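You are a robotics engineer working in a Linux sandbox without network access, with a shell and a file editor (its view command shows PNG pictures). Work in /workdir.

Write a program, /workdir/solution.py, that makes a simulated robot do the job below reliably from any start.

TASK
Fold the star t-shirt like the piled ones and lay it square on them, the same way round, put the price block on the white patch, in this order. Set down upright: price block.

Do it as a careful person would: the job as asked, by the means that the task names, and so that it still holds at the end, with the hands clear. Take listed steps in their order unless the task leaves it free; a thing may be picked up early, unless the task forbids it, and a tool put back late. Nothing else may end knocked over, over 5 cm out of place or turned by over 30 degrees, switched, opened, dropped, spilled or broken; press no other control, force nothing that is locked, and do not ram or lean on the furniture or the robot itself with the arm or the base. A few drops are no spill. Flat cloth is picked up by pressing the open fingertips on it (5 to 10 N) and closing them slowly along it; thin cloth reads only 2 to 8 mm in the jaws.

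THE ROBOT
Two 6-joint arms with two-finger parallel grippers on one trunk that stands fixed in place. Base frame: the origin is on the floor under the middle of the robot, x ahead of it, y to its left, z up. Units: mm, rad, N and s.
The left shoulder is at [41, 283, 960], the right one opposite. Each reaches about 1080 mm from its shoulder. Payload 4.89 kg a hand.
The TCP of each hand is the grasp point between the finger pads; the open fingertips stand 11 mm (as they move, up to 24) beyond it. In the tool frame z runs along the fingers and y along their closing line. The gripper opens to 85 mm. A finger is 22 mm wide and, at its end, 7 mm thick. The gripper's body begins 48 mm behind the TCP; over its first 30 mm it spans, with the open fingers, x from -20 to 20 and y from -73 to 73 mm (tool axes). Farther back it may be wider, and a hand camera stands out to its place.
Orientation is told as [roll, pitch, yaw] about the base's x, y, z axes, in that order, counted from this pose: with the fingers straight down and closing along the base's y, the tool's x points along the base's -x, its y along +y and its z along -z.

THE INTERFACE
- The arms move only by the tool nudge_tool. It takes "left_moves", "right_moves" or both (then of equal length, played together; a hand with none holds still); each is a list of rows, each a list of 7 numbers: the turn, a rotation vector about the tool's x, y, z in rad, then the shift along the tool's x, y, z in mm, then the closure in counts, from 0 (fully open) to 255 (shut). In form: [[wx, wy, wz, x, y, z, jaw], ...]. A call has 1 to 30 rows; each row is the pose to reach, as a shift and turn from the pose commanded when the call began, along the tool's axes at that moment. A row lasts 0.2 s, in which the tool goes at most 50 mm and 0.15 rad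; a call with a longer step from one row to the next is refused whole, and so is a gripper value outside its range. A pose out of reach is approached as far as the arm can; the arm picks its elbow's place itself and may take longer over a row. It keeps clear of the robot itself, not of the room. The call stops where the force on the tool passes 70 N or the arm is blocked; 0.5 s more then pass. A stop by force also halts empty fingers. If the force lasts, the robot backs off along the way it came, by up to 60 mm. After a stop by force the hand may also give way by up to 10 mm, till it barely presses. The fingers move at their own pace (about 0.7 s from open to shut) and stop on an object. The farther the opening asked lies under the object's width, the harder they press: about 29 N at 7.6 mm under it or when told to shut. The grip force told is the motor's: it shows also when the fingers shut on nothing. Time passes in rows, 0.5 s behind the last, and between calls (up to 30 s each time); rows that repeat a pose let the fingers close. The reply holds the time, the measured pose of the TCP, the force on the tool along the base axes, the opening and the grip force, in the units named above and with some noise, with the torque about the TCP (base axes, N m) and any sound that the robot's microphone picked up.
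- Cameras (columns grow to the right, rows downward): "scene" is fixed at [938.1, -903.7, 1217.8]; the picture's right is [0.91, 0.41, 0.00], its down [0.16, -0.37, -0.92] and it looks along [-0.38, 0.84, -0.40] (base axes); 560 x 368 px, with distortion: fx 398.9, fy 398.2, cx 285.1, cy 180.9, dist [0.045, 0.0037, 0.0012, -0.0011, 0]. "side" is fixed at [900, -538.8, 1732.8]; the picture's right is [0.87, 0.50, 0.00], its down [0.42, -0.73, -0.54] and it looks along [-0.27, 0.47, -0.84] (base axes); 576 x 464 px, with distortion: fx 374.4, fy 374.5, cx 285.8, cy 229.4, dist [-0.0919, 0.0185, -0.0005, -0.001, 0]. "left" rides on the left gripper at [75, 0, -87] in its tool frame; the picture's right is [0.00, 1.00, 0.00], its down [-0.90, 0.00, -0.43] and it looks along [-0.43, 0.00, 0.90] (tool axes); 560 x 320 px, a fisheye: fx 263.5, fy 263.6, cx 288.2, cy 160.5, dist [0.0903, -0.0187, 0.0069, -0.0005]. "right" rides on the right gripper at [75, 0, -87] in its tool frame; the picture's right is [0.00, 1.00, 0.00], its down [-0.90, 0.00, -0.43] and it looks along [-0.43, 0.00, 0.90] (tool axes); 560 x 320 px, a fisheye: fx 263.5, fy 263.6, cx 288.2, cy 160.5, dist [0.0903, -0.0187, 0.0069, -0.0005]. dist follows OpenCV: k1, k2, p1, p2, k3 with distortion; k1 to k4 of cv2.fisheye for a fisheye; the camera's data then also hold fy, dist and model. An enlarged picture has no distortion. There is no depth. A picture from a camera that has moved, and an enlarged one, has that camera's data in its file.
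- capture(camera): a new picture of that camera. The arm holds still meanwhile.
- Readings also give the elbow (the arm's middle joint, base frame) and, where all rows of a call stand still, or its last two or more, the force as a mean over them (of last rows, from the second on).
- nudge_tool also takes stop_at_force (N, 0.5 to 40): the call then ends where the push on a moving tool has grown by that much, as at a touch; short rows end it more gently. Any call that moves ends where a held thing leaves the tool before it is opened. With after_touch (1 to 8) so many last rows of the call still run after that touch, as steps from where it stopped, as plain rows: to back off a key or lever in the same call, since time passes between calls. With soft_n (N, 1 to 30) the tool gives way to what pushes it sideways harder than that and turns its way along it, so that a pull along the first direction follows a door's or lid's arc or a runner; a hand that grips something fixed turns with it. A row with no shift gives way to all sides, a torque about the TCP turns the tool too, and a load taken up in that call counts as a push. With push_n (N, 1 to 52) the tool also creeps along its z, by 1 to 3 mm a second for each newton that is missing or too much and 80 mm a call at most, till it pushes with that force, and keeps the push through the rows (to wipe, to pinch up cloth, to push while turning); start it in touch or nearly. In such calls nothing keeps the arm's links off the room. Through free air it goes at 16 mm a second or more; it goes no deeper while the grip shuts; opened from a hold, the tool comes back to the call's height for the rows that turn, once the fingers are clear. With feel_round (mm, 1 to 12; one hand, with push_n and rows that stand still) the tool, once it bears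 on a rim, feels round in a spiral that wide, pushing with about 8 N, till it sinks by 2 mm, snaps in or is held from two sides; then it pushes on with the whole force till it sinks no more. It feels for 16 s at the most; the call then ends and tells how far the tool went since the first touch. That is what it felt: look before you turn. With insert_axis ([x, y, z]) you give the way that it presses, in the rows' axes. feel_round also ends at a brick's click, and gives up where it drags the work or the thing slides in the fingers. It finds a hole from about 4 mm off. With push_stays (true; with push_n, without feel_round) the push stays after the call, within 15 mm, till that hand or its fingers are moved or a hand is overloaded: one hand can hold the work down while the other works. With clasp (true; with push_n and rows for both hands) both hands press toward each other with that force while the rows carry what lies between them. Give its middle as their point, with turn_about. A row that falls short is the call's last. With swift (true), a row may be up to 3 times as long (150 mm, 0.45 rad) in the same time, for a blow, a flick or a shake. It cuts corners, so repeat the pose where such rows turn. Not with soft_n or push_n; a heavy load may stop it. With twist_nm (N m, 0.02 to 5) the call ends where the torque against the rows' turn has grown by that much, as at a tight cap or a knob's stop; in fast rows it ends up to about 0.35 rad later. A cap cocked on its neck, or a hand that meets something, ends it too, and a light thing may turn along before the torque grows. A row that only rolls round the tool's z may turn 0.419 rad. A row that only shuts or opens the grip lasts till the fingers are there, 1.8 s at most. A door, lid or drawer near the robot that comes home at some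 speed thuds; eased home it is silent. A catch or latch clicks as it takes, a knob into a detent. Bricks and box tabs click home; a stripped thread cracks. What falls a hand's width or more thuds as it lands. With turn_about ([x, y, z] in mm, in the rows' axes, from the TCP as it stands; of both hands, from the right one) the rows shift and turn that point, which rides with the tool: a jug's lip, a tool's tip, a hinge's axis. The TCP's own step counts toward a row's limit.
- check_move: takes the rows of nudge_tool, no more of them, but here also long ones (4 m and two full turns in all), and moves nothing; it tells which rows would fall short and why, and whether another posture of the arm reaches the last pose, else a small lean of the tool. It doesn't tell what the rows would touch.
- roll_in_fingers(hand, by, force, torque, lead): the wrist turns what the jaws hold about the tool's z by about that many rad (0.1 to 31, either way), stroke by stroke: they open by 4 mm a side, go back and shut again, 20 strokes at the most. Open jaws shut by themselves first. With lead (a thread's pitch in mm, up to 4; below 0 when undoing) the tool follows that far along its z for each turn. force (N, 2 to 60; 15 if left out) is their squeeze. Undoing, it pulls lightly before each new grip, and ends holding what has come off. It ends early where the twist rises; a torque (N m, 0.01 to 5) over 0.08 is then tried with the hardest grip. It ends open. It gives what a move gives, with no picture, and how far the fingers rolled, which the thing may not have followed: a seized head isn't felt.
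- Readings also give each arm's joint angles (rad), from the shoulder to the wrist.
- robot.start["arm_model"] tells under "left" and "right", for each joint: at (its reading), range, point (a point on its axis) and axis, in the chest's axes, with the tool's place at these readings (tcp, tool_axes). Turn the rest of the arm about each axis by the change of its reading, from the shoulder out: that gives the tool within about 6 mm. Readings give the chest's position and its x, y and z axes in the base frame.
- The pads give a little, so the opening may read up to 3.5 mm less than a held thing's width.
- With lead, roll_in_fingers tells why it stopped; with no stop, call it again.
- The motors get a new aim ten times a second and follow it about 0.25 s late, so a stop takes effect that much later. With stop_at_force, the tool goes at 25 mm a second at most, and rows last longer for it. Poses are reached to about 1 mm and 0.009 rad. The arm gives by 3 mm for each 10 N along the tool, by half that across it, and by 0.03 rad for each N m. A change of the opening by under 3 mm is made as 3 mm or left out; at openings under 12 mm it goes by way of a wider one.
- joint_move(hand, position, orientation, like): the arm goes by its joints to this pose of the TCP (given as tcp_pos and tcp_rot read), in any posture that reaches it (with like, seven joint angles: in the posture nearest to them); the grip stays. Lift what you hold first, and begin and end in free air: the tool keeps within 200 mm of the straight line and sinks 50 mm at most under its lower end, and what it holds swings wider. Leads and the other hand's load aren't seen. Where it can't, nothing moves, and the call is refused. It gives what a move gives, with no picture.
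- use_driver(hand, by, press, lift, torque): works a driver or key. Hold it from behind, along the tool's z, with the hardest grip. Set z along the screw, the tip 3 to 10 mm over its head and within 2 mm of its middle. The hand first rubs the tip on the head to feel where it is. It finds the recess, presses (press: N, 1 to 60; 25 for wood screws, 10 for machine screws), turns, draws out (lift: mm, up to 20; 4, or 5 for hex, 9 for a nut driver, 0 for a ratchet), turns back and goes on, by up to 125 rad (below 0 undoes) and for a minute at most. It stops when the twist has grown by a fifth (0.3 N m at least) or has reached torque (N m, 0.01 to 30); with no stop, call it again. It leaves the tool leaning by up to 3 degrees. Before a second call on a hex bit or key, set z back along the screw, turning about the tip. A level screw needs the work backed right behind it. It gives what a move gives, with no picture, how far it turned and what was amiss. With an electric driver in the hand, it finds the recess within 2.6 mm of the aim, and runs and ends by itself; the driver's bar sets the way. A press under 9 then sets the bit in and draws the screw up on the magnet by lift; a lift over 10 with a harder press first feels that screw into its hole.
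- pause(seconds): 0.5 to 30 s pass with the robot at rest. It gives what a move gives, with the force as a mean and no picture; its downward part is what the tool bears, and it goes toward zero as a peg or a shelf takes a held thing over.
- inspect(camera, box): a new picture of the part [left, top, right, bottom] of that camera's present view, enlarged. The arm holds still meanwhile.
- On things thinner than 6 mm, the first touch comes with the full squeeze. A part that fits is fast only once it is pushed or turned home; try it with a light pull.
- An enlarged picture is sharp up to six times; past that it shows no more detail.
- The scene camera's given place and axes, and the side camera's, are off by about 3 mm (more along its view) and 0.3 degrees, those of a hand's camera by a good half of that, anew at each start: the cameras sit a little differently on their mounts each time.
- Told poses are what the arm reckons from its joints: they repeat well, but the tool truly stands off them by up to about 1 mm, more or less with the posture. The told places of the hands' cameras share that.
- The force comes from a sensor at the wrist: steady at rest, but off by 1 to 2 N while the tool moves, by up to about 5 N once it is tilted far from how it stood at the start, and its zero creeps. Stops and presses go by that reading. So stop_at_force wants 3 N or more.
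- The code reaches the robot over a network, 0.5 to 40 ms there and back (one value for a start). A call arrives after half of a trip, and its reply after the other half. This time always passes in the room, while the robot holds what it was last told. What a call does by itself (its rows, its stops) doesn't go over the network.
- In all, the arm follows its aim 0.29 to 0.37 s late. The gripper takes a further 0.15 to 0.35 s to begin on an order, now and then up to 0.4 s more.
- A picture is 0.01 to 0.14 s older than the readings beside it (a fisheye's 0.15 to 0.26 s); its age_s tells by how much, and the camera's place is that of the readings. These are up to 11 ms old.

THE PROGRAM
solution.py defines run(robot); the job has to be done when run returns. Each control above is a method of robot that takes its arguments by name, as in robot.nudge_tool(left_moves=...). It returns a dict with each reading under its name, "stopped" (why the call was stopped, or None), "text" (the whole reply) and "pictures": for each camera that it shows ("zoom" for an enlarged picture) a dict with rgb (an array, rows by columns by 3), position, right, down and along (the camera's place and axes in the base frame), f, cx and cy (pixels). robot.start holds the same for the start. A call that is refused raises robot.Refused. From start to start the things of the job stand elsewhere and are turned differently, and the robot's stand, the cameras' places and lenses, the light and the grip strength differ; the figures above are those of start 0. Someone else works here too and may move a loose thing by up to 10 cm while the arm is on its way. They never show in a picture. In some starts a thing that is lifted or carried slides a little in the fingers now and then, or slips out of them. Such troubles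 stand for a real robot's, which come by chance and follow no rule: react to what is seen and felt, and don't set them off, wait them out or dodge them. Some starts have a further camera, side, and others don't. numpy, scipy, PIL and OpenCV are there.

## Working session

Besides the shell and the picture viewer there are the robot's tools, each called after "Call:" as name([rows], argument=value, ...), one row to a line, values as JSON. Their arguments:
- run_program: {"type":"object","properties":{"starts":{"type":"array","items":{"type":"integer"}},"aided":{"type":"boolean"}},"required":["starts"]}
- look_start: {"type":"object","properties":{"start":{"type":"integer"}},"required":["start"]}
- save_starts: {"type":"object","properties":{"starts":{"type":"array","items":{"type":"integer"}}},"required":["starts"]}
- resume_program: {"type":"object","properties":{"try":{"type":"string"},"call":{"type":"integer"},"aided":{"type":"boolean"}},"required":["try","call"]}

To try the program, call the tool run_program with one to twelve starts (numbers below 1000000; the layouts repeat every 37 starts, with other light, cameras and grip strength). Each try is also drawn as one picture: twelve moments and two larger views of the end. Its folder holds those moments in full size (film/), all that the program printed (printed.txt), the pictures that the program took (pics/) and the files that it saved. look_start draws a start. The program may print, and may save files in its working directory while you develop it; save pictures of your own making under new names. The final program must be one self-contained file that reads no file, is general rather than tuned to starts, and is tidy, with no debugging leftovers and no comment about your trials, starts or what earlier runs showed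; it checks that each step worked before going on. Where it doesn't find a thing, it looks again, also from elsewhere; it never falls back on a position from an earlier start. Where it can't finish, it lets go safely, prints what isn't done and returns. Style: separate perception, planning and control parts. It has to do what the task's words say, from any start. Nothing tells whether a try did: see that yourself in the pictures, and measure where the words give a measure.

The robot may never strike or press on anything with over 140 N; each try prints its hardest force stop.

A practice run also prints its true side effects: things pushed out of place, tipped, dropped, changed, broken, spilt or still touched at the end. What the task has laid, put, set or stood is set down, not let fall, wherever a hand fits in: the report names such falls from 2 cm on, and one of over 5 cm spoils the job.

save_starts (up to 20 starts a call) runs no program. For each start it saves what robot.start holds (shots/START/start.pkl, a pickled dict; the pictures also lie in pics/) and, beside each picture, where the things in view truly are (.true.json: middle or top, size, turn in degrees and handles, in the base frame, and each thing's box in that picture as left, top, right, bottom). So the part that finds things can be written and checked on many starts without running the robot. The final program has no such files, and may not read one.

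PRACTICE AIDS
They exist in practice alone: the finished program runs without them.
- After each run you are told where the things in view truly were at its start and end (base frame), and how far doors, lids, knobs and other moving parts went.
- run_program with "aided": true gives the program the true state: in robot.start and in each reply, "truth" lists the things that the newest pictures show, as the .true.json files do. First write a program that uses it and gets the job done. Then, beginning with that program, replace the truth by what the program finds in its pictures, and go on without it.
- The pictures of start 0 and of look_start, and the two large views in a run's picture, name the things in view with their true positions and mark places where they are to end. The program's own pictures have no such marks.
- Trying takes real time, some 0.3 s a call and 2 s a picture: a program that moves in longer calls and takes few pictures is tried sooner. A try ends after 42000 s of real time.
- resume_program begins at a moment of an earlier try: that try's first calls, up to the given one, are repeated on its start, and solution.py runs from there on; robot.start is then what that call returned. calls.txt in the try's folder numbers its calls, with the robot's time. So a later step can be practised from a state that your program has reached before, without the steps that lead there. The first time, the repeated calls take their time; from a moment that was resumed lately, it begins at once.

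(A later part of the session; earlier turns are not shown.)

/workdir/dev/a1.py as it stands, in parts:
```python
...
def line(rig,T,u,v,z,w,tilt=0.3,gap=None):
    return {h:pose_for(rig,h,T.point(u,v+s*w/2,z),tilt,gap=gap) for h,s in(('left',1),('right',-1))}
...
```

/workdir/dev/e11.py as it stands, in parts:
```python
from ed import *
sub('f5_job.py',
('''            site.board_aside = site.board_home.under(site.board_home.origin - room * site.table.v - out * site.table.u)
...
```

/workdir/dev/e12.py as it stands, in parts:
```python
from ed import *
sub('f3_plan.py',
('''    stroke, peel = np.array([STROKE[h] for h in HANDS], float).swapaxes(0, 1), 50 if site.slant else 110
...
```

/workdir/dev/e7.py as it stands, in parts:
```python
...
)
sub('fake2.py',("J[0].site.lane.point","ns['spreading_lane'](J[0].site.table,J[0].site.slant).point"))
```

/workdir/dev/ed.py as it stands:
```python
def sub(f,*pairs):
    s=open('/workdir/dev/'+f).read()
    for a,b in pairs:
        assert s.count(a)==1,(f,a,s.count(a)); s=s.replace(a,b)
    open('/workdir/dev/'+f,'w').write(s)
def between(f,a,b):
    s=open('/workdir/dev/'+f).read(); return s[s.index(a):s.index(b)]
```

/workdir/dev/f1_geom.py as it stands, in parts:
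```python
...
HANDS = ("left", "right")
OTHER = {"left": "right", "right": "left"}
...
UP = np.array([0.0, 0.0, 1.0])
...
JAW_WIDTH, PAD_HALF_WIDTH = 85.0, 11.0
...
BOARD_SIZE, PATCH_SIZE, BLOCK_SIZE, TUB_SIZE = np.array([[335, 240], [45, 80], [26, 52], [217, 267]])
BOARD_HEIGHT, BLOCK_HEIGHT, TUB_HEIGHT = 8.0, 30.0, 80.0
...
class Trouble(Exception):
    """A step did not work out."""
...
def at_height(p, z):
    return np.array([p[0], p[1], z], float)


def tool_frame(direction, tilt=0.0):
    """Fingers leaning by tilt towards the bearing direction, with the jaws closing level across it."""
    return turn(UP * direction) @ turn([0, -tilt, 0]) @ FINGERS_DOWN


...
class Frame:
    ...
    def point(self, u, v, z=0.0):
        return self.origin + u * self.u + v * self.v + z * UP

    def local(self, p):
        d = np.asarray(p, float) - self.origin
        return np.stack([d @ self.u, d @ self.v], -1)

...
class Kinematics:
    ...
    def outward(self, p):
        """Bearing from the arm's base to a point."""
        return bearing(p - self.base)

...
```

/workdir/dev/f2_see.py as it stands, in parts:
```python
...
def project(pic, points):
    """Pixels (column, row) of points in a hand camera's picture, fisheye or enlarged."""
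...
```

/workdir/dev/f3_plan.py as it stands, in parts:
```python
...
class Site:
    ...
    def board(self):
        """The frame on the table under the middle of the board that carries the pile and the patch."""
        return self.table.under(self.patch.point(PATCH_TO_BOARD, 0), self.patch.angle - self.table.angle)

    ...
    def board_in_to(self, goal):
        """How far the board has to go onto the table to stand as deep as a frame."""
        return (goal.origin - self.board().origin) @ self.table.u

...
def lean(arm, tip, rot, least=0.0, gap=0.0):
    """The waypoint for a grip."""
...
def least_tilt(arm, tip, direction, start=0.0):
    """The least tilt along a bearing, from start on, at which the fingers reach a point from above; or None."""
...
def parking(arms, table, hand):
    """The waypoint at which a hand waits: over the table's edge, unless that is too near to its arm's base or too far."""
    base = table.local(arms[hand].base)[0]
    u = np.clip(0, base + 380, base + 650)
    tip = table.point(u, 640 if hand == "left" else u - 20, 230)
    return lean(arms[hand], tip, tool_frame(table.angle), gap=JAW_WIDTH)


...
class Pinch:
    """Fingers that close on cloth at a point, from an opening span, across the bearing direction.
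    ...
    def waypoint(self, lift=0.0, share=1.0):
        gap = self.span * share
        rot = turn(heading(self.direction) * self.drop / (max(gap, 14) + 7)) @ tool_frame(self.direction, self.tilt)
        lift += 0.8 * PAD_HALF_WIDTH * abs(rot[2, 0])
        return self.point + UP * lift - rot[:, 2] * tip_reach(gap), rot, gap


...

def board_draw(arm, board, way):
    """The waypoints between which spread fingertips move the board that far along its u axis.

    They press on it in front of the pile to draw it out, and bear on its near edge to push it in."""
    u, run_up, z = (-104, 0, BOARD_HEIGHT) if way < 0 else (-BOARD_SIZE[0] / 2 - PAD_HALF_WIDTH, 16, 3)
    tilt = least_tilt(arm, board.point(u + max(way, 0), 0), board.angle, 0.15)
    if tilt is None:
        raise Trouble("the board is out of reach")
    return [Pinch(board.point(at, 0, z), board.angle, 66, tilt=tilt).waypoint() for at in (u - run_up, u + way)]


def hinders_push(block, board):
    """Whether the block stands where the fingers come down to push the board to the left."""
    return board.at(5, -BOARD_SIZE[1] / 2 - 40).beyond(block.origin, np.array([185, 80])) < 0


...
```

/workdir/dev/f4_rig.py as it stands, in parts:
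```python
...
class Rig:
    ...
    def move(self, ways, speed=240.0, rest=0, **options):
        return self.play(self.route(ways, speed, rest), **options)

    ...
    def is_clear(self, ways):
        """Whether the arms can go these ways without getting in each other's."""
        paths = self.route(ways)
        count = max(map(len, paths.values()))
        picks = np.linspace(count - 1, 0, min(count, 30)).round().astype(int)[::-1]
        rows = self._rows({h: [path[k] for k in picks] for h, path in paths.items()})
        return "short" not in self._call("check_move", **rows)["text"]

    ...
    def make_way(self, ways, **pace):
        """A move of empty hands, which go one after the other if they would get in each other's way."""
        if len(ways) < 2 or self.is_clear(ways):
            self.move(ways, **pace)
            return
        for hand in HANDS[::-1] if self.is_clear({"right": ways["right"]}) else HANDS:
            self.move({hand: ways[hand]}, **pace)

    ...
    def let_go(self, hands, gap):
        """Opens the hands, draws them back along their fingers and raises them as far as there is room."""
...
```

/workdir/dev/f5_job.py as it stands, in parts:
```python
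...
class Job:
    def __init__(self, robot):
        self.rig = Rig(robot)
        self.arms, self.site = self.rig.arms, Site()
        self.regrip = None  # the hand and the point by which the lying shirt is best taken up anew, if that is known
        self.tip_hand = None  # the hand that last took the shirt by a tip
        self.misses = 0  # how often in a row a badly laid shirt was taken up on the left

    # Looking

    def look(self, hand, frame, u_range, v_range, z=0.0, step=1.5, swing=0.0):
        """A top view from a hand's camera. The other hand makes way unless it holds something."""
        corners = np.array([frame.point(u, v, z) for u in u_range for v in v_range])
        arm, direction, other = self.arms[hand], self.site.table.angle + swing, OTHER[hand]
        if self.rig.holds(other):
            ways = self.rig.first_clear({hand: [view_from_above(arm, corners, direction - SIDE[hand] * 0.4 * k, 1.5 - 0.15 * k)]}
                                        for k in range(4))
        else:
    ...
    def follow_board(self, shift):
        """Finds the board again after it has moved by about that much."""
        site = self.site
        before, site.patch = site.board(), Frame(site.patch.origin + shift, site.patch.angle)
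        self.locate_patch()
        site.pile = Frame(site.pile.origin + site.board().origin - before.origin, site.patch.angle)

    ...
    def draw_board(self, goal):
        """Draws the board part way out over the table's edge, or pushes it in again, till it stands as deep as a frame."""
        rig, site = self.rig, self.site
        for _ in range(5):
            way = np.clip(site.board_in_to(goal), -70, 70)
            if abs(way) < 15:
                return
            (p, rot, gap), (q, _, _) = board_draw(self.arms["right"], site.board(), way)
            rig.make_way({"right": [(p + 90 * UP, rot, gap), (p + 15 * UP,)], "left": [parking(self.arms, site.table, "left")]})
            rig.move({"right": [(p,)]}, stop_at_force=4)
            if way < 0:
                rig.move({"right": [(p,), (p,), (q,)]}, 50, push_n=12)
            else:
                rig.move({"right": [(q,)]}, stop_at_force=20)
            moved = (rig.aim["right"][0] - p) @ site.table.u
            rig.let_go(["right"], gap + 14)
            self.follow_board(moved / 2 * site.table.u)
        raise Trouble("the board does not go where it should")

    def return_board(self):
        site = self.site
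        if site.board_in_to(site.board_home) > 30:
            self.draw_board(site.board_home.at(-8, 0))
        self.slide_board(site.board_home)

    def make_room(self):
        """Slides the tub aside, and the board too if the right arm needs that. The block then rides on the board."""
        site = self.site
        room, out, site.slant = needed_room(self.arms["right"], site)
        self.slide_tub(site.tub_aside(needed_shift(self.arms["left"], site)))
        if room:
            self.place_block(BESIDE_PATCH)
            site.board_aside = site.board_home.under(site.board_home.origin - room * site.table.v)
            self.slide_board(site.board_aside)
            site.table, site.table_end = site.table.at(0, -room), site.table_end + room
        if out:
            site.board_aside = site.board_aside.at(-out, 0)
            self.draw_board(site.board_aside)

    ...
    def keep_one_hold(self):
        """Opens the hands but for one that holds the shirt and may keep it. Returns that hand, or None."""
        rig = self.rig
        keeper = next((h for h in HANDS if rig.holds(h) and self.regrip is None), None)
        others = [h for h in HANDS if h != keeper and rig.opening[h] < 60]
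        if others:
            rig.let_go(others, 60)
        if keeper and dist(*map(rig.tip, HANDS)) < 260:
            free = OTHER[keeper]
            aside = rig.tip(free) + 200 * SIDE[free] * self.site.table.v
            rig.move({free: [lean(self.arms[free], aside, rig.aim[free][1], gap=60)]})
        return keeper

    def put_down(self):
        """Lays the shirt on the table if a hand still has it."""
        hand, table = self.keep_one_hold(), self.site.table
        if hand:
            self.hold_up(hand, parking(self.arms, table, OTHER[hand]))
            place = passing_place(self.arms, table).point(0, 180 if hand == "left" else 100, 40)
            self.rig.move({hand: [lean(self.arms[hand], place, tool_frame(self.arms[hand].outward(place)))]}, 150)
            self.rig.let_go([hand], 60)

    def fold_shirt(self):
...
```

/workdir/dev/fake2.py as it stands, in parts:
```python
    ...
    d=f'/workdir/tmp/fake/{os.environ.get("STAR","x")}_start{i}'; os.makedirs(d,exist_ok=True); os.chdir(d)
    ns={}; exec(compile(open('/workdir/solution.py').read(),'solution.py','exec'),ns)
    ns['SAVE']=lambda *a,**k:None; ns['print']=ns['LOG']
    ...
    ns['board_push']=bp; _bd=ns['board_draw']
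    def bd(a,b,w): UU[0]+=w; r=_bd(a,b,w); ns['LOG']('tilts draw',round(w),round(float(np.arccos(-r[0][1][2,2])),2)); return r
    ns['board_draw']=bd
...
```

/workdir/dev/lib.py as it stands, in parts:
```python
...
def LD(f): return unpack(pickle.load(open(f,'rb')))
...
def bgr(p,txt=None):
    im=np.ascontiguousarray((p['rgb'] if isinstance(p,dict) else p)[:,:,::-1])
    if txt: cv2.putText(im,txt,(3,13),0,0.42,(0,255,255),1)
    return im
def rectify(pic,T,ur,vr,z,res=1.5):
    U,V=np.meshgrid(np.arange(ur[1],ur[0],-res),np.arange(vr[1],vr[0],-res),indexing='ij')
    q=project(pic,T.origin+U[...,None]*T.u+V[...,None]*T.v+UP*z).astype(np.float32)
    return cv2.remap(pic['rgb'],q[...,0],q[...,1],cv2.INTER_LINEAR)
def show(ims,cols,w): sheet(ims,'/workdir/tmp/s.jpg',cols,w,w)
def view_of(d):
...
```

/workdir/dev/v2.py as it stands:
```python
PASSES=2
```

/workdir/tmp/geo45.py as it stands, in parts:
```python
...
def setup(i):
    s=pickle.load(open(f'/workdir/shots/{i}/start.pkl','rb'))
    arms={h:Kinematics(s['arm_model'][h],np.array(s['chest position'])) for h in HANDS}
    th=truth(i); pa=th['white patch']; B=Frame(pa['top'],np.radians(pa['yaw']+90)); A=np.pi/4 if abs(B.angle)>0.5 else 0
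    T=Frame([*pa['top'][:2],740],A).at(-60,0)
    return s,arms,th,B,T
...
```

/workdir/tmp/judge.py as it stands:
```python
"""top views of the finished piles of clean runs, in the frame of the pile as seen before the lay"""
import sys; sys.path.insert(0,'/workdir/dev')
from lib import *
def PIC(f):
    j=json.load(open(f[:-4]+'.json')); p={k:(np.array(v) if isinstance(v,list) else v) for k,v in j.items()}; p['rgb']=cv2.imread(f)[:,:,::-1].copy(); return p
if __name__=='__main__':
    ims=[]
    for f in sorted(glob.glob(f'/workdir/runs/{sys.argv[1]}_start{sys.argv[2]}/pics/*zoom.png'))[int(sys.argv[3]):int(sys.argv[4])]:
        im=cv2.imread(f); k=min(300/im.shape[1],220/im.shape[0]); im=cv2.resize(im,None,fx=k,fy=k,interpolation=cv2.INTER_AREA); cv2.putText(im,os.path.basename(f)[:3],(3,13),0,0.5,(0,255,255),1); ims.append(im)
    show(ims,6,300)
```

```bash
cd /workdir; python3 - <<'E'
import sys; sys.path.insert(0,'/workdir/dev')
from lib import *
import glob,os
sys.path.insert(0,'/workdir/tmp')
from judge import PIC
ims=[]
for s,names in ((3991,None),(3930,None)):
    fs=sorted(glob.glob(f'/workdir/runs/053_start{s}/d/*'))
    T=LD([x for x in fs if 'make_room' in x][0])['T']
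    ps=sorted(glob.glob(f'/workdir/runs/053_start{s}/pics/*right.png')+glob.glob(f'/workdir/runs/053_start{s}/pics/*left.png'))
    good=[]
    for f in ps:
        p=PIC(f); px=project(p,np.array([T.point(400,-150,60)]))[0]; c=T.local(p['position'])
        if 20<px[0]<540 and 20<px[1]<300 and p['position'][2]>1000: good.append((c[0],f,p))
    good.sort(key=lambda x:x[0])
    for c,f,p in (good[0],good[-1]):
        for z in (0,90):
            im=bgr(rectify(p,T,(150,550),(-350,50),z,1.0),f'{s} cam u{c:.0f} h{p["position"][2]-740:.0f} z{z}')
            for u in (200,300,400,500): cv2.line(im,(0,550-u),(30,550-u),(0,0,255),1); cv2.putText(im,str(u),(32,554-u),0,0.4,(0,0,255))
            ims.append(im)
show(ims,4,330)
E
```

```text
(no output)
```

View /workdir/tmp/s.jpg

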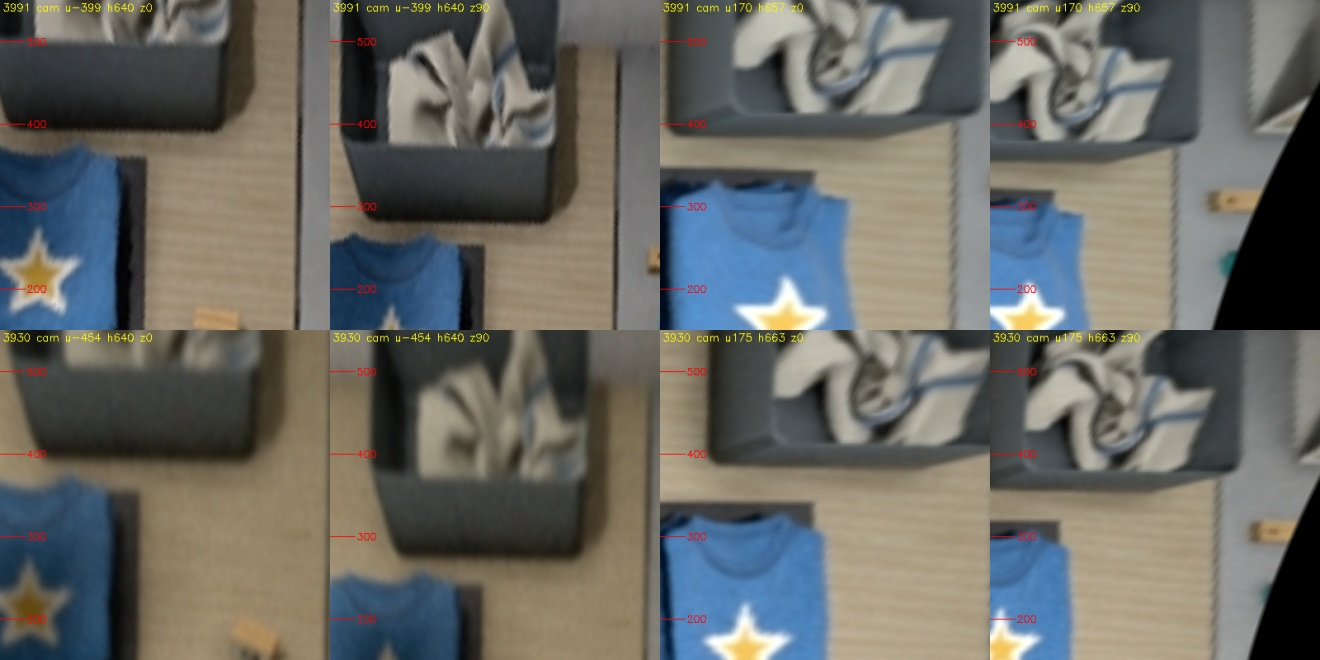

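```bash
cd /workdir/dev; cat > e13.py <<'E'
from ed import *
sub('f3_plan.py',(between('f3_plan.py','def board_draw','def hinders_push'),
'''def board_draw(arms, table, board, way):
    """The hand whose spread fingertips move the board along its u axis, whether they press on it, and their two waypoints.

    To draw it out they press on it in front of the pile, but not beyond the table's edge, where it would tip.
    That makes room to push it from behind."""
    side, front = np.sign(way), -104
    backed = table.local(board.point(front, 0))[0]
    pressing = way < 0 and backed > 30
    if pressing:
        hand, ends, z, tilt = "right", (front, front + max(way, -backed)), BOARD_HEIGHT, 0.15
    else:
        touch = -side * (BOARD_SIZE[0] / 2 + PAD_HALF_WIDTH)
        hand, ends, z, tilt = "right" if way > 0 else "left", (touch - 16 * side, touch + min(way, 70)), 3, 0.1 * side
    tilt = least_tilt(arms[hand], board.point(max(ends), 0), board.angle, tilt)
    if tilt is None:
        raise Trouble("the board is out of reach")
    return hand, pressing, *(Pinch(board.point(u, 0, z), board.angle, 66, tilt=tilt).waypoint() for u in ends)


'''))
sub('f5_job.py',(between('f5_job.py','            way = np.clip(site.board_in_to','    def return_board'),
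'''            if abs(site.board_in_to(goal)) < 15:
                return
            hand, pressing, (p, rot, gap), (q, _, _) = board_draw(self.arms, site.table, site.board(), site.board_in_to(goal))
            rig.make_way({hand: [(p + 130 * UP, rot, gap), (p + 15 * UP,)], OTHER[hand]: [self.parking(OTHER[hand])]})
            met = rig.move({hand: [(p,)]}, stop_at_force=4)
            if pressing:
                rig.move({hand: [(p,), (p,), (q,)]}, 50, push_n=12)
            elif not met or rig.aim[hand][0][2] < p[2] + 3:
                rig.move({hand: [(q,)]}, stop_at_force=20)
            moved = (rig.aim[hand][0] - p) @ site.table.u
            rig.let_go([hand], gap + 14)
            self.follow_board(0.7 * moved * site.table.u)
        raise Trouble("the board does not go where it should")

'''),
('''            rig.move({free: [lean(self.arms[free], aside, rig.aim[free][1], gap=60)]})
        return keeper
''','''            rig.move({free: [lean(self.arms[free], aside, rig.aim[free][1], gap=60)]})
        for hand in HANDS:
            if hand != keeper:
                self.stand_up(hand)
        return keeper

    def stand_up(self, hand):
        """Turns a hand that lies level upright where it is, if it would else not get past the robot's body."""
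        arm, tip = self.arms[hand], at_height(self.rig.tip(hand), self.site.table.origin[2] + 160)
        if self.rig.aim[hand][1][2, 2] > -0.6 and not self.rig.is_clear({hand: [self.parking(hand)]}):
            self.rig.move({hand: [lean(arm, tip, tool_frame(arm.outward(tip)), gap=JAW_WIDTH)]})
'''))
import re
s=open('f5_job.py').read()
s=re.sub(r'(?<![.\w])parking\(self\.arms, (?:self\.site\.|site\.)?table, ','self.parking(',s)
s=s.replace('''    # Looking
''','''    def parking(self, hand):
        return parking(self.arms, self.site.table, hand)

    # Looking
''')
open('f5_job.py','w').write(s)
sub('fake2.py',("def bd(a,b,w): UU[0]+=w; r=_bd(a,b,w); ns['LOG']('tilts draw',round(w),round(float(np.arccos(-r[0][1][2,2])),2)); return r",
"def bd(a,t,b,w): r=_bd(a,t,b,w); d=(r[3][0]-r[2][0])@t.u-(0 if r[1] else 16*np.sign(w)); UU[0]+=d; ns['LOG']('tilts draw',r[0],round(d),round(float(np.arccos(-r[2][1][2,2])),2)); return r"))
E
python3 e13.py; grep -n "parking" f5_job.py;  ./build.sh f1_geom.py f2_see.py f3_plan.py f4_rig.py f5_job.py z_dev.py v2.py; cd ..;  NB=12 python3 dev/fake2.py 8 32;  REDO=1 NB=30 python3 dev/fake2.py 8
```

```text
28:    def parking(self, hand):
29:        return parking(self.arms, self.site.table, hand)
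41:            ways = {hand: [view_from_above(arm, corners, direction)], other: [self.parking(other)]}
151:                          OTHER[hand]: [self.parking(OTHER[hand])]})
168:            rig.make_way({hand: [(p + 130 * UP, rot, gap), (p + 15 * UP,)], OTHER[hand]: [self.parking(OTHER[hand])]})
229:            self.rig.move({"left": [self.parking("left")]})
282:        self.hold_up(holder, self.parking(OTHER[holder]))
393:        self.rig.move({"left": [self.parking("left")]})
417:        if self.rig.aim[hand][1][2, 2] > -0.6 and not self.rig.is_clear({hand: [self.parking(hand)]}):
424:            self.hold_up(hand, self.parking(OTHER[hand]))
468:            rig.make_way({hand: [(p + 90 * UP, rot, 56)], OTHER[hand]: [self.parking(OTHER[hand])]}, rest=2)
508:        self.rig.make_way({h: [self.parking(h)] for h in HANDS})
built
8 t 313.2 cpu 10 bad 6 [(139.2, 'near', 14), (174.2, 'near', 14), (205.0, 'near', 13), (213.9, 'near', 13), (222.8, 'near', 13), (225.5, 'near', 13)] ['push -150 0.2 l 76.0', 'draw right -96 0.15', 'draw left -42 0.1', "{'right': 0.34}", "{'left': 0.3, 'right': 0.38}", 'fold [186.0, 290.0] 0.0', "{'left': 0.3, 'right': 0.79}", "{'left': 0.61, 'right': 0.9}", 'draw right 70 0.1', 'draw right 57 0.1', 'push 150 0.15 l 76.0'] [] 
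32 t 310.7 cpu 9 bad 10 [(137.8, 'near', 14), (168.9, 'near', 13), (172.0, 'near', 11), (173.5, 'near', 14), (203.5, 'near', 10), (206.2, 'near', 13), (212.4, 'near', 10), (215.1, 'near', 13), (221.3, 'near', 10), (224.0, 'near', 10)] ['push -150 0.2 l 76.0', 'draw right -93 0.15', 'draw left -15 0.1', "{'right': 0.28}", "{'left': 0.0, 'right': 0.05}", 'fold [186.0, 260.0] 0.0', "{'left': 0.3, 'right': 0.5}", "{'left': 0.62, 'right': 0.84}", 'draw right 70 0.1', 'draw right 30 0.1', 'push 150 0.1 l 76.0'] [] 
8 t 497.9 cpu 17 bad 13 [(139.2, 'near', 14), (174.2, 'near', 14), (205.0, 'near', 13), (213.9, 'near', 13), (222.8, 'near', 13), (225.5, 'near', 13), (323.5, 'near', 13), (330.9, 'near', 14), (358.9, 'near', 14), (389.7, 'near', 13), (398.6, 'near', 13), (407.5, 'near', 13), (410.2, 'near', 13)] ['push -150 0.2 l 76.0', 'draw right -96 0.15', 'draw left -42 0.1', "{'right': 0.34}", "{'left': 0.3, 'right': 0.38}", 'fold [186.0, 290.0] 0.0', "{'left': 0.3, 'right': 0.79}", "{'left': 0.61, 'right': 0.9}", "{'right': 0.33}", "{'left': 0.3, 'right': 0.38}", 'fold [186.0, 290.0] 0.0', "{'left': 0.3, 'right': 0.79}", "{'left': 0.61, 'right': 0.9}", 'draw right 70 0.1', 'draw right 57 0.1', 'push 150 0.15 l 76.0'] ['The shirt is taken up anew: it lies 40 mm off the pile.'] 
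```

```bash
cd /workdir/dev; python3 - <<'E'
from ed import *
sub('f5_job.py',("met = rig.move({hand: [(p,)]}, stop_at_force=4)\n            if pressing","rig.move({hand: [(p,)]}, stop_at_force=4)\n            if pressing"),("elif not met or rig.aim","elif rig.aim"))
E
./build.sh f1_geom.py f2_see.py f3_plan.py f4_rig.py f5_job.py z_dev.py v2.py; cd ..; cp solution.py tmp/sol_dev_new.py; rm -rf tmp/fake_old; cp -r tmp/fake tmp/fake_old; ls -la --time-style=full-iso tmp/fake_old | grep "x_start1[0-3]"; sed 's#/workdir/solution.py#/workdir/tmp/sol_dev_new.py#' dev/fake2.py > dev/fake2b.py; (nohup python3 dev/fake2b.py $(seq 0 36) > tmp/fake_all.txt 2>&1 &)
```

```text
built
drwxr-xr-x   2 agent agent 4096 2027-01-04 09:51:39.314268759 +0000 x_start10
drwxr-xr-x   2 agent agent 4096 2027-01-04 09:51:39.272288457 +0000 x_start105
drwxr-xr-x   2 agent agent 4096 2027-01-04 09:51:39.273542509 +0000 x_start11
drwxr-xr-x   2 agent agent 4096 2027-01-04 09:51:39.285028456 +0000 x_start1112
drwxr-xr-x   2 agent agent 4096 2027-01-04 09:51:39.287916860 +0000 x_start1156
drwxr-xr-x   2 agent agent 4096 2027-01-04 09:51:39.272559067 +0000 x_start118
drwxr-xr-x   2 agent agent 4096 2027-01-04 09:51:39.313210438 +0000 x_start12
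drwxr-xr-x   2 agent agent 4096 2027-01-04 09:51:39.286588178 +0000 x_start1201
drwxr-xr-x   2 agent agent 4096 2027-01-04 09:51:39.285587967 +0000 x_start1225
drwxr-xr-x   2 agent agent 4096 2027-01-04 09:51:39.286762458 +0000 x_start1269
drwxr-xr-x   2 agent agent 4096 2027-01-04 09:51:39.272146177 +0000 x_start127
drwxr-xr-x   2 agent agent 4096 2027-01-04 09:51:39.276055553 +0000 x_start13
drwxr-xr-x   2 agent agent 4096 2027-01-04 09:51:39.288326071 +0000 x_start1318
drwxr-xr-x   2 agent agent 4096 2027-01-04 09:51:39.285743947 +0000 x_start1337
drwxr-xr-x   2 agent agent 4096 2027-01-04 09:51:39.271557226 +0000 x_start137
drwxr-xr-x   2 agent agent 4096 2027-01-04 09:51:39.288459991 +0000 x_start1382
```

Call:
run_program(starts=[4078,4115,4152,4189,4226,4065,4102], aided=true)

```text
start 4078: the program ran to its end; ended at 409 s after 259 calls; force stops 0; side effects: none; picture: runs/054_start4078/film.png
truly, at the start (base frame, mm): blue star t-shirt middle [244.0, 865.0, 778.0], its own corners (two of the hem, then the upper outer ends) [[186.0, 828.0, 746.0], [234.0, 858.0, 745.0], [318.0, 801.0, 745.0], [151.0, 903.0, 749.0]], the middle of its top edge [322.0, 908.0, 745.0], 21% lying open; price block middle [858.0, 215.0, 755.0], turned 113.0 degrees; white patch top [596.0, 317.0, 748.0], turned -44.0 degrees; folded blue t-shirt middle [720.0, 437.0, 779.0], turned -43.0 degrees; folded blue t-shirt middle [724.0, 447.0, 758.0], turned -46.0 degrees; black stall board middle [692.0, 415.0, 744.0], turned -44.0 degrees; white tub middle [241.0, 859.0, 780.0], turned -58.0 degrees
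truly, at the end (base frame, mm): blue star t-shirt middle [701.0, 425.0, 800.0], its own corners (two of the hem, then the upper outer ends) [[767.0, 498.0, 791.0], [816.0, 462.0, 793.0], [690.0, 458.0, 799.0], [742.0, 420.0, 791.0]], the middle of its top edge [773.0, 492.0, 801.0], 28% lying open; price block middle [601.0, 316.0, 763.0], turned 135.0 degrees; white patch top [599.0, 314.0, 748.0], turned -44.0 degrees; white tub middle [241.0, 854.0, 780.0], turned -58.0 degrees; purple dotty washi roll middle [987.0, 100.0, 747.0], turned -3.0 degrees

start 4115: the program ran to its end; ended at 416 s after 259 calls; force stops 0; side effects: none; picture: runs/054_start4115/film.png
truly, at the start (base frame, mm): blue star t-shirt middle [244.0, 865.0, 778.0], its own corners (two of the hem, then the upper outer ends) [[186.0, 828.0, 746.0], [234.0, 858.0, 745.0], [318.0, 801.0, 745.0], [151.0, 903.0, 749.0]], the middle of its top edge [322.0, 908.0, 745.0], 21% lying open; price block middle [858.0, 215.0, 755.0], turned 113.0 degrees; white patch top [596.0, 317.0, 748.0], turned -44.0 degrees; folded blue t-shirt middle [720.0, 437.0, 779.0], turned -43.0 degrees; black stall board middle [692.0, 415.0, 744.0], turned -44.0 degrees; folded blue t-shirt middle [724.0, 447.0, 758.0], turned -46.0 degrees
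truly, at the end (base frame, mm): blue star t-shirt middle [705.0, 437.0, 803.0], its own corners (two of the hem, then the upper outer ends) [[775.0, 441.0, 791.0], [823.0, 475.0, 791.0], [707.0, 469.0, 803.0], [718.0, 430.0, 799.0]], the middle of its top edge [778.0, 516.0, 796.0], 29% lying open; price block middle [595.0, 317.0, 763.0], turned 134.0 degrees; white patch top [596.0, 317.0, 748.0], turned -45.0 degrees; white tub middle [239.0, 860.0, 780.0], turned -58.0 degrees; purple dotty washi roll middle [987.0, 100.0, 747.0], turned -3.0 degrees

start 4152: the program ran to its end; ended at 405 s after 259 calls; force stops 0; side effects: none; picture: runs/054_start4152/film.png
truly, at the start (base frame, mm): blue star t-shirt middle [244.0, 865.0, 778.0], its own corners (two of the hem, then the upper outer ends) [[186.0, 828.0, 746.0], [234.0, 858.0, 745.0], [318.0, 801.0, 745.0], [151.0, 903.0, 749.0]], the middle of its top edge [322.0, 908.0, 745.0], 21% lying open; price block middle [858.0, 215.0, 755.0], turned 113.0 degrees; white patch top [596.0, 317.0, 748.0], turned -44.0 degrees; folded blue t-shirt middle [720.0, 437.0, 779.0], turned -43.0 degrees; black stall board middle [692.0, 415.0, 744.0], turned -44.0 degrees; folded blue t-shirt middle [724.0, 447.0, 758.0], turned -46.0 degrees
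truly, at the end (base frame, mm): blue star t-shirt middle [695.0, 424.0, 802.0], its own corners (two of the hem, then the upper outer ends) [[748.0, 430.0, 791.0], [792.0, 475.0, 791.0], [688.0, 470.0, 800.0], [705.0, 405.0, 795.0]], the middle of its top edge [767.0, 507.0, 794.0], 27% lying open; price block middle [597.0, 315.0, 763.0], turned 135.0 degrees; white patch top [596.0, 314.0, 748.0], turned -44.0 degrees; white tub middle [242.0, 856.0, 780.0], turned -58.0 degrees; purple dotty washi roll middle [987.0, 100.0, 747.0], turned -3.0 degrees; green dotty washi roll middle [1044.0, 43.0, 747.0], turned -114.0 degrees

start 4189: the program ran to its end; ended at 578 s after 344 calls; force stops 0; side effects: none; picture: runs/054_start4189/film.png
truly, at the start (base frame, mm): blue star t-shirt middle [244.0, 865.0, 778.0], its own corners (two of the hem, then the upper outer ends) [[186.0, 828.0, 746.0], [234.0, 858.0, 745.0], [318.0, 801.0, 745.0], [151.0, 903.0, 749.0]], the middle of its top edge [322.0, 908.0, 745.0], 21% lying open; price block middle [858.0, 215.0, 755.0], turned 113.0 degrees; white patch top [596.0, 317.0, 748.0], turned -44.0 degrees; folded blue t-shirt middle [720.0, 437.0, 779.0], turned -43.0 degrees; folded blue t-shirt middle [724.0, 447.0, 758.0], turned -46.0 degrees; black stall board middle [692.0, 415.0, 744.0], turned -44.0 degrees; white tub middle [241.0, 859.0, 780.0], turned -58.0 degrees
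truly, at the end (base frame, mm): blue star t-shirt middle [527.0, 624.0, 749.0], its own corners (two of the hem, then the upper outer ends) [[620.0, 488.0, 754.0], [455.0, 510.0, 753.0], [457.0, 831.0, 780.0], [429.0, 446.0, 742.0]], the middle of its top edge [407.0, 707.0, 742.0], 51% lying open; price block middle [652.0, 260.0, 763.0], turned 136.0 degrees; white patch top [597.0, 317.0, 748.0], turned -45.0 degrees; white tub middle [240.0, 856.0, 780.0], turned -58.0 degrees; purple dotty washi roll middle [987.0, 100.0, 747.0], turned -3.0 degrees
The price block: the load slipped out of a hand.
The shirt is taken up anew: it lies 42 mm off the pile.
The shirt is taken up anew: it does not hang by the right corners.
Not done: folding the shirt, as it did not come out right.
Not done: placing the price block, which comes after the shirt.

start 4226: the program ran to its end; ended at 417 s after 259 calls; force stops 0; side effects: none; picture: runs/054_start4226/film.png
truly, at the start (base frame, mm): blue star t-shirt middle [244.0, 865.0, 778.0], its own corners (two of the hem, then the upper outer ends) [[186.0, 828.0, 746.0], [234.0, 858.0, 745.0], [318.0, 801.0, 745.0], [151.0, 903.0, 749.0]], the middle of its top edge [322.0, 908.0, 745.0], 21% lying open; price block middle [858.0, 215.0, 755.0], turned 113.0 degrees; white patch top [596.0, 317.0, 748.0], turned -44.0 degrees
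truly, at the end (base frame, mm): blue star t-shirt middle [708.0, 433.0, 801.0], its own corners (two of the hem, then the upper outer ends) [[788.0, 471.0, 791.0], [843.0, 444.0, 791.0], [711.0, 466.0, 799.0], [733.0, 416.0, 798.0]], the middle of its top edge [778.0, 511.0, 797.0], 29% lying open; price block middle [597.0, 315.0, 763.0], turned 135.0 degrees; white patch top [598.0, 315.0, 748.0], turned -45.0 degrees; white tub middle [243.0, 857.0, 780.0], turned -58.0 degrees; purple dotty washi roll middle [987.0, 100.0, 747.0], turned -3.0 degrees

start 4065: the program ran to its end; ended at 332 s after 216 calls; force stops 0; side effects: none; picture: runs/054_start4065/film.png
truly, at the start (base frame, mm): blue star t-shirt middle [244.0, 823.0, 778.0], its own corners (two of the hem, then the upper outer ends) [[179.0, 800.0, 746.0], [232.0, 818.0, 745.0], [301.0, 744.0, 745.0], [161.0, 881.0, 749.0]], the middle of its top edge [329.0, 848.0, 745.0], 21% lying open; price block middle [802.0, 174.0, 755.0], turned 129.0 degrees; white patch top [592.0, 257.0, 748.0], turned -45.0 degrees; folded blue t-shirt middle [718.0, 375.0, 779.0], turned -44.0 degrees; folded blue t-shirt middle [722.0, 385.0, 758.0], turned -47.0 degrees; black stall board middle [690.0, 354.0, 744.0], turned -45.0 degrees
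truly, at the end (base frame, mm): blue star t-shirt middle [556.0, 605.0, 748.0], its own corners (two of the hem, then the upper outer ends) [[473.0, 378.0, 742.0], [319.0, 654.0, 750.0], [495.0, 827.0, 752.0], [672.0, 482.0, 759.0]], the middle of its top edge [540.0, 585.0, 751.0], 64% lying open; price block middle [649.0, 200.0, 763.0], turned 134.0 degrees; white patch top [592.0, 258.0, 748.0], turned -45.0 degrees; white tub middle [239.0, 819.0, 780.0], turned -70.0 degrees; purple dotty washi roll middle [952.0, 65.0, 747.0], turned -3.0 degrees; green dotty washi roll middle [1009.0, 8.0, 747.0], turned -114.0 degrees
The shirt is taken up anew: it does not hang by the right corners.
The shirt is taken up anew: it does not hang by the right corners.
Not done: folding the shirt, as it did not come out right.
Not done: placing the price block, which comes after the shirt.

start 4102: the program ran to its end; ended at 383 s after 244 calls; force stops 0; side effects: none; picture: runs/054_start4102/film.png
truly, at the start (base frame, mm): blue star t-shirt middle [244.0, 823.0, 778.0], its own corners (two of the hem, then the upper outer ends) [[179.0, 800.0, 746.0], [232.0, 818.0, 745.0], [301.0, 744.0, 745.0], [161.0, 881.0, 749.0]], the middle of its top edge [329.0, 848.0, 745.0], 21% lying open; price block middle [802.0, 174.0, 755.0], turned 129.0 degrees; white patch top [592.0, 257.0, 748.0], turned -45.0 degrees; folded blue t-shirt middle [718.0, 375.0, 779.0], turned -44.0 degrees
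truly, at the end (base frame, mm): blue star t-shirt middle [543.0, 613.0, 751.0], its own corners (two of the hem, then the upper outer ends) [[654.0, 456.0, 754.0], [528.0, 493.0, 742.0], [510.0, 840.0, 745.0], [424.0, 469.0, 748.0]], the middle of its top edge [426.0, 730.0, 742.0], 55% lying open; price block middle [645.0, 200.0, 763.0], turned 134.0 degrees; white patch top [590.0, 256.0, 748.0], turned -45.0 degrees; white tub middle [239.0, 816.0, 780.0], turned -70.0 degrees; purple dotty washi roll middle [952.0, 65.0, 747.0], turned -3.0 degrees; green dotty washi roll middle [1009.0, 8.0, 747.0], turned -114.0 degrees
The shirt is taken up anew: it is not evenly doubled.
The shirt is taken up anew: it does not hang by the right corners.
Not done: folding the shirt, as it did not come out right.
Not done: placing the price block, which comes after the shirt.
```

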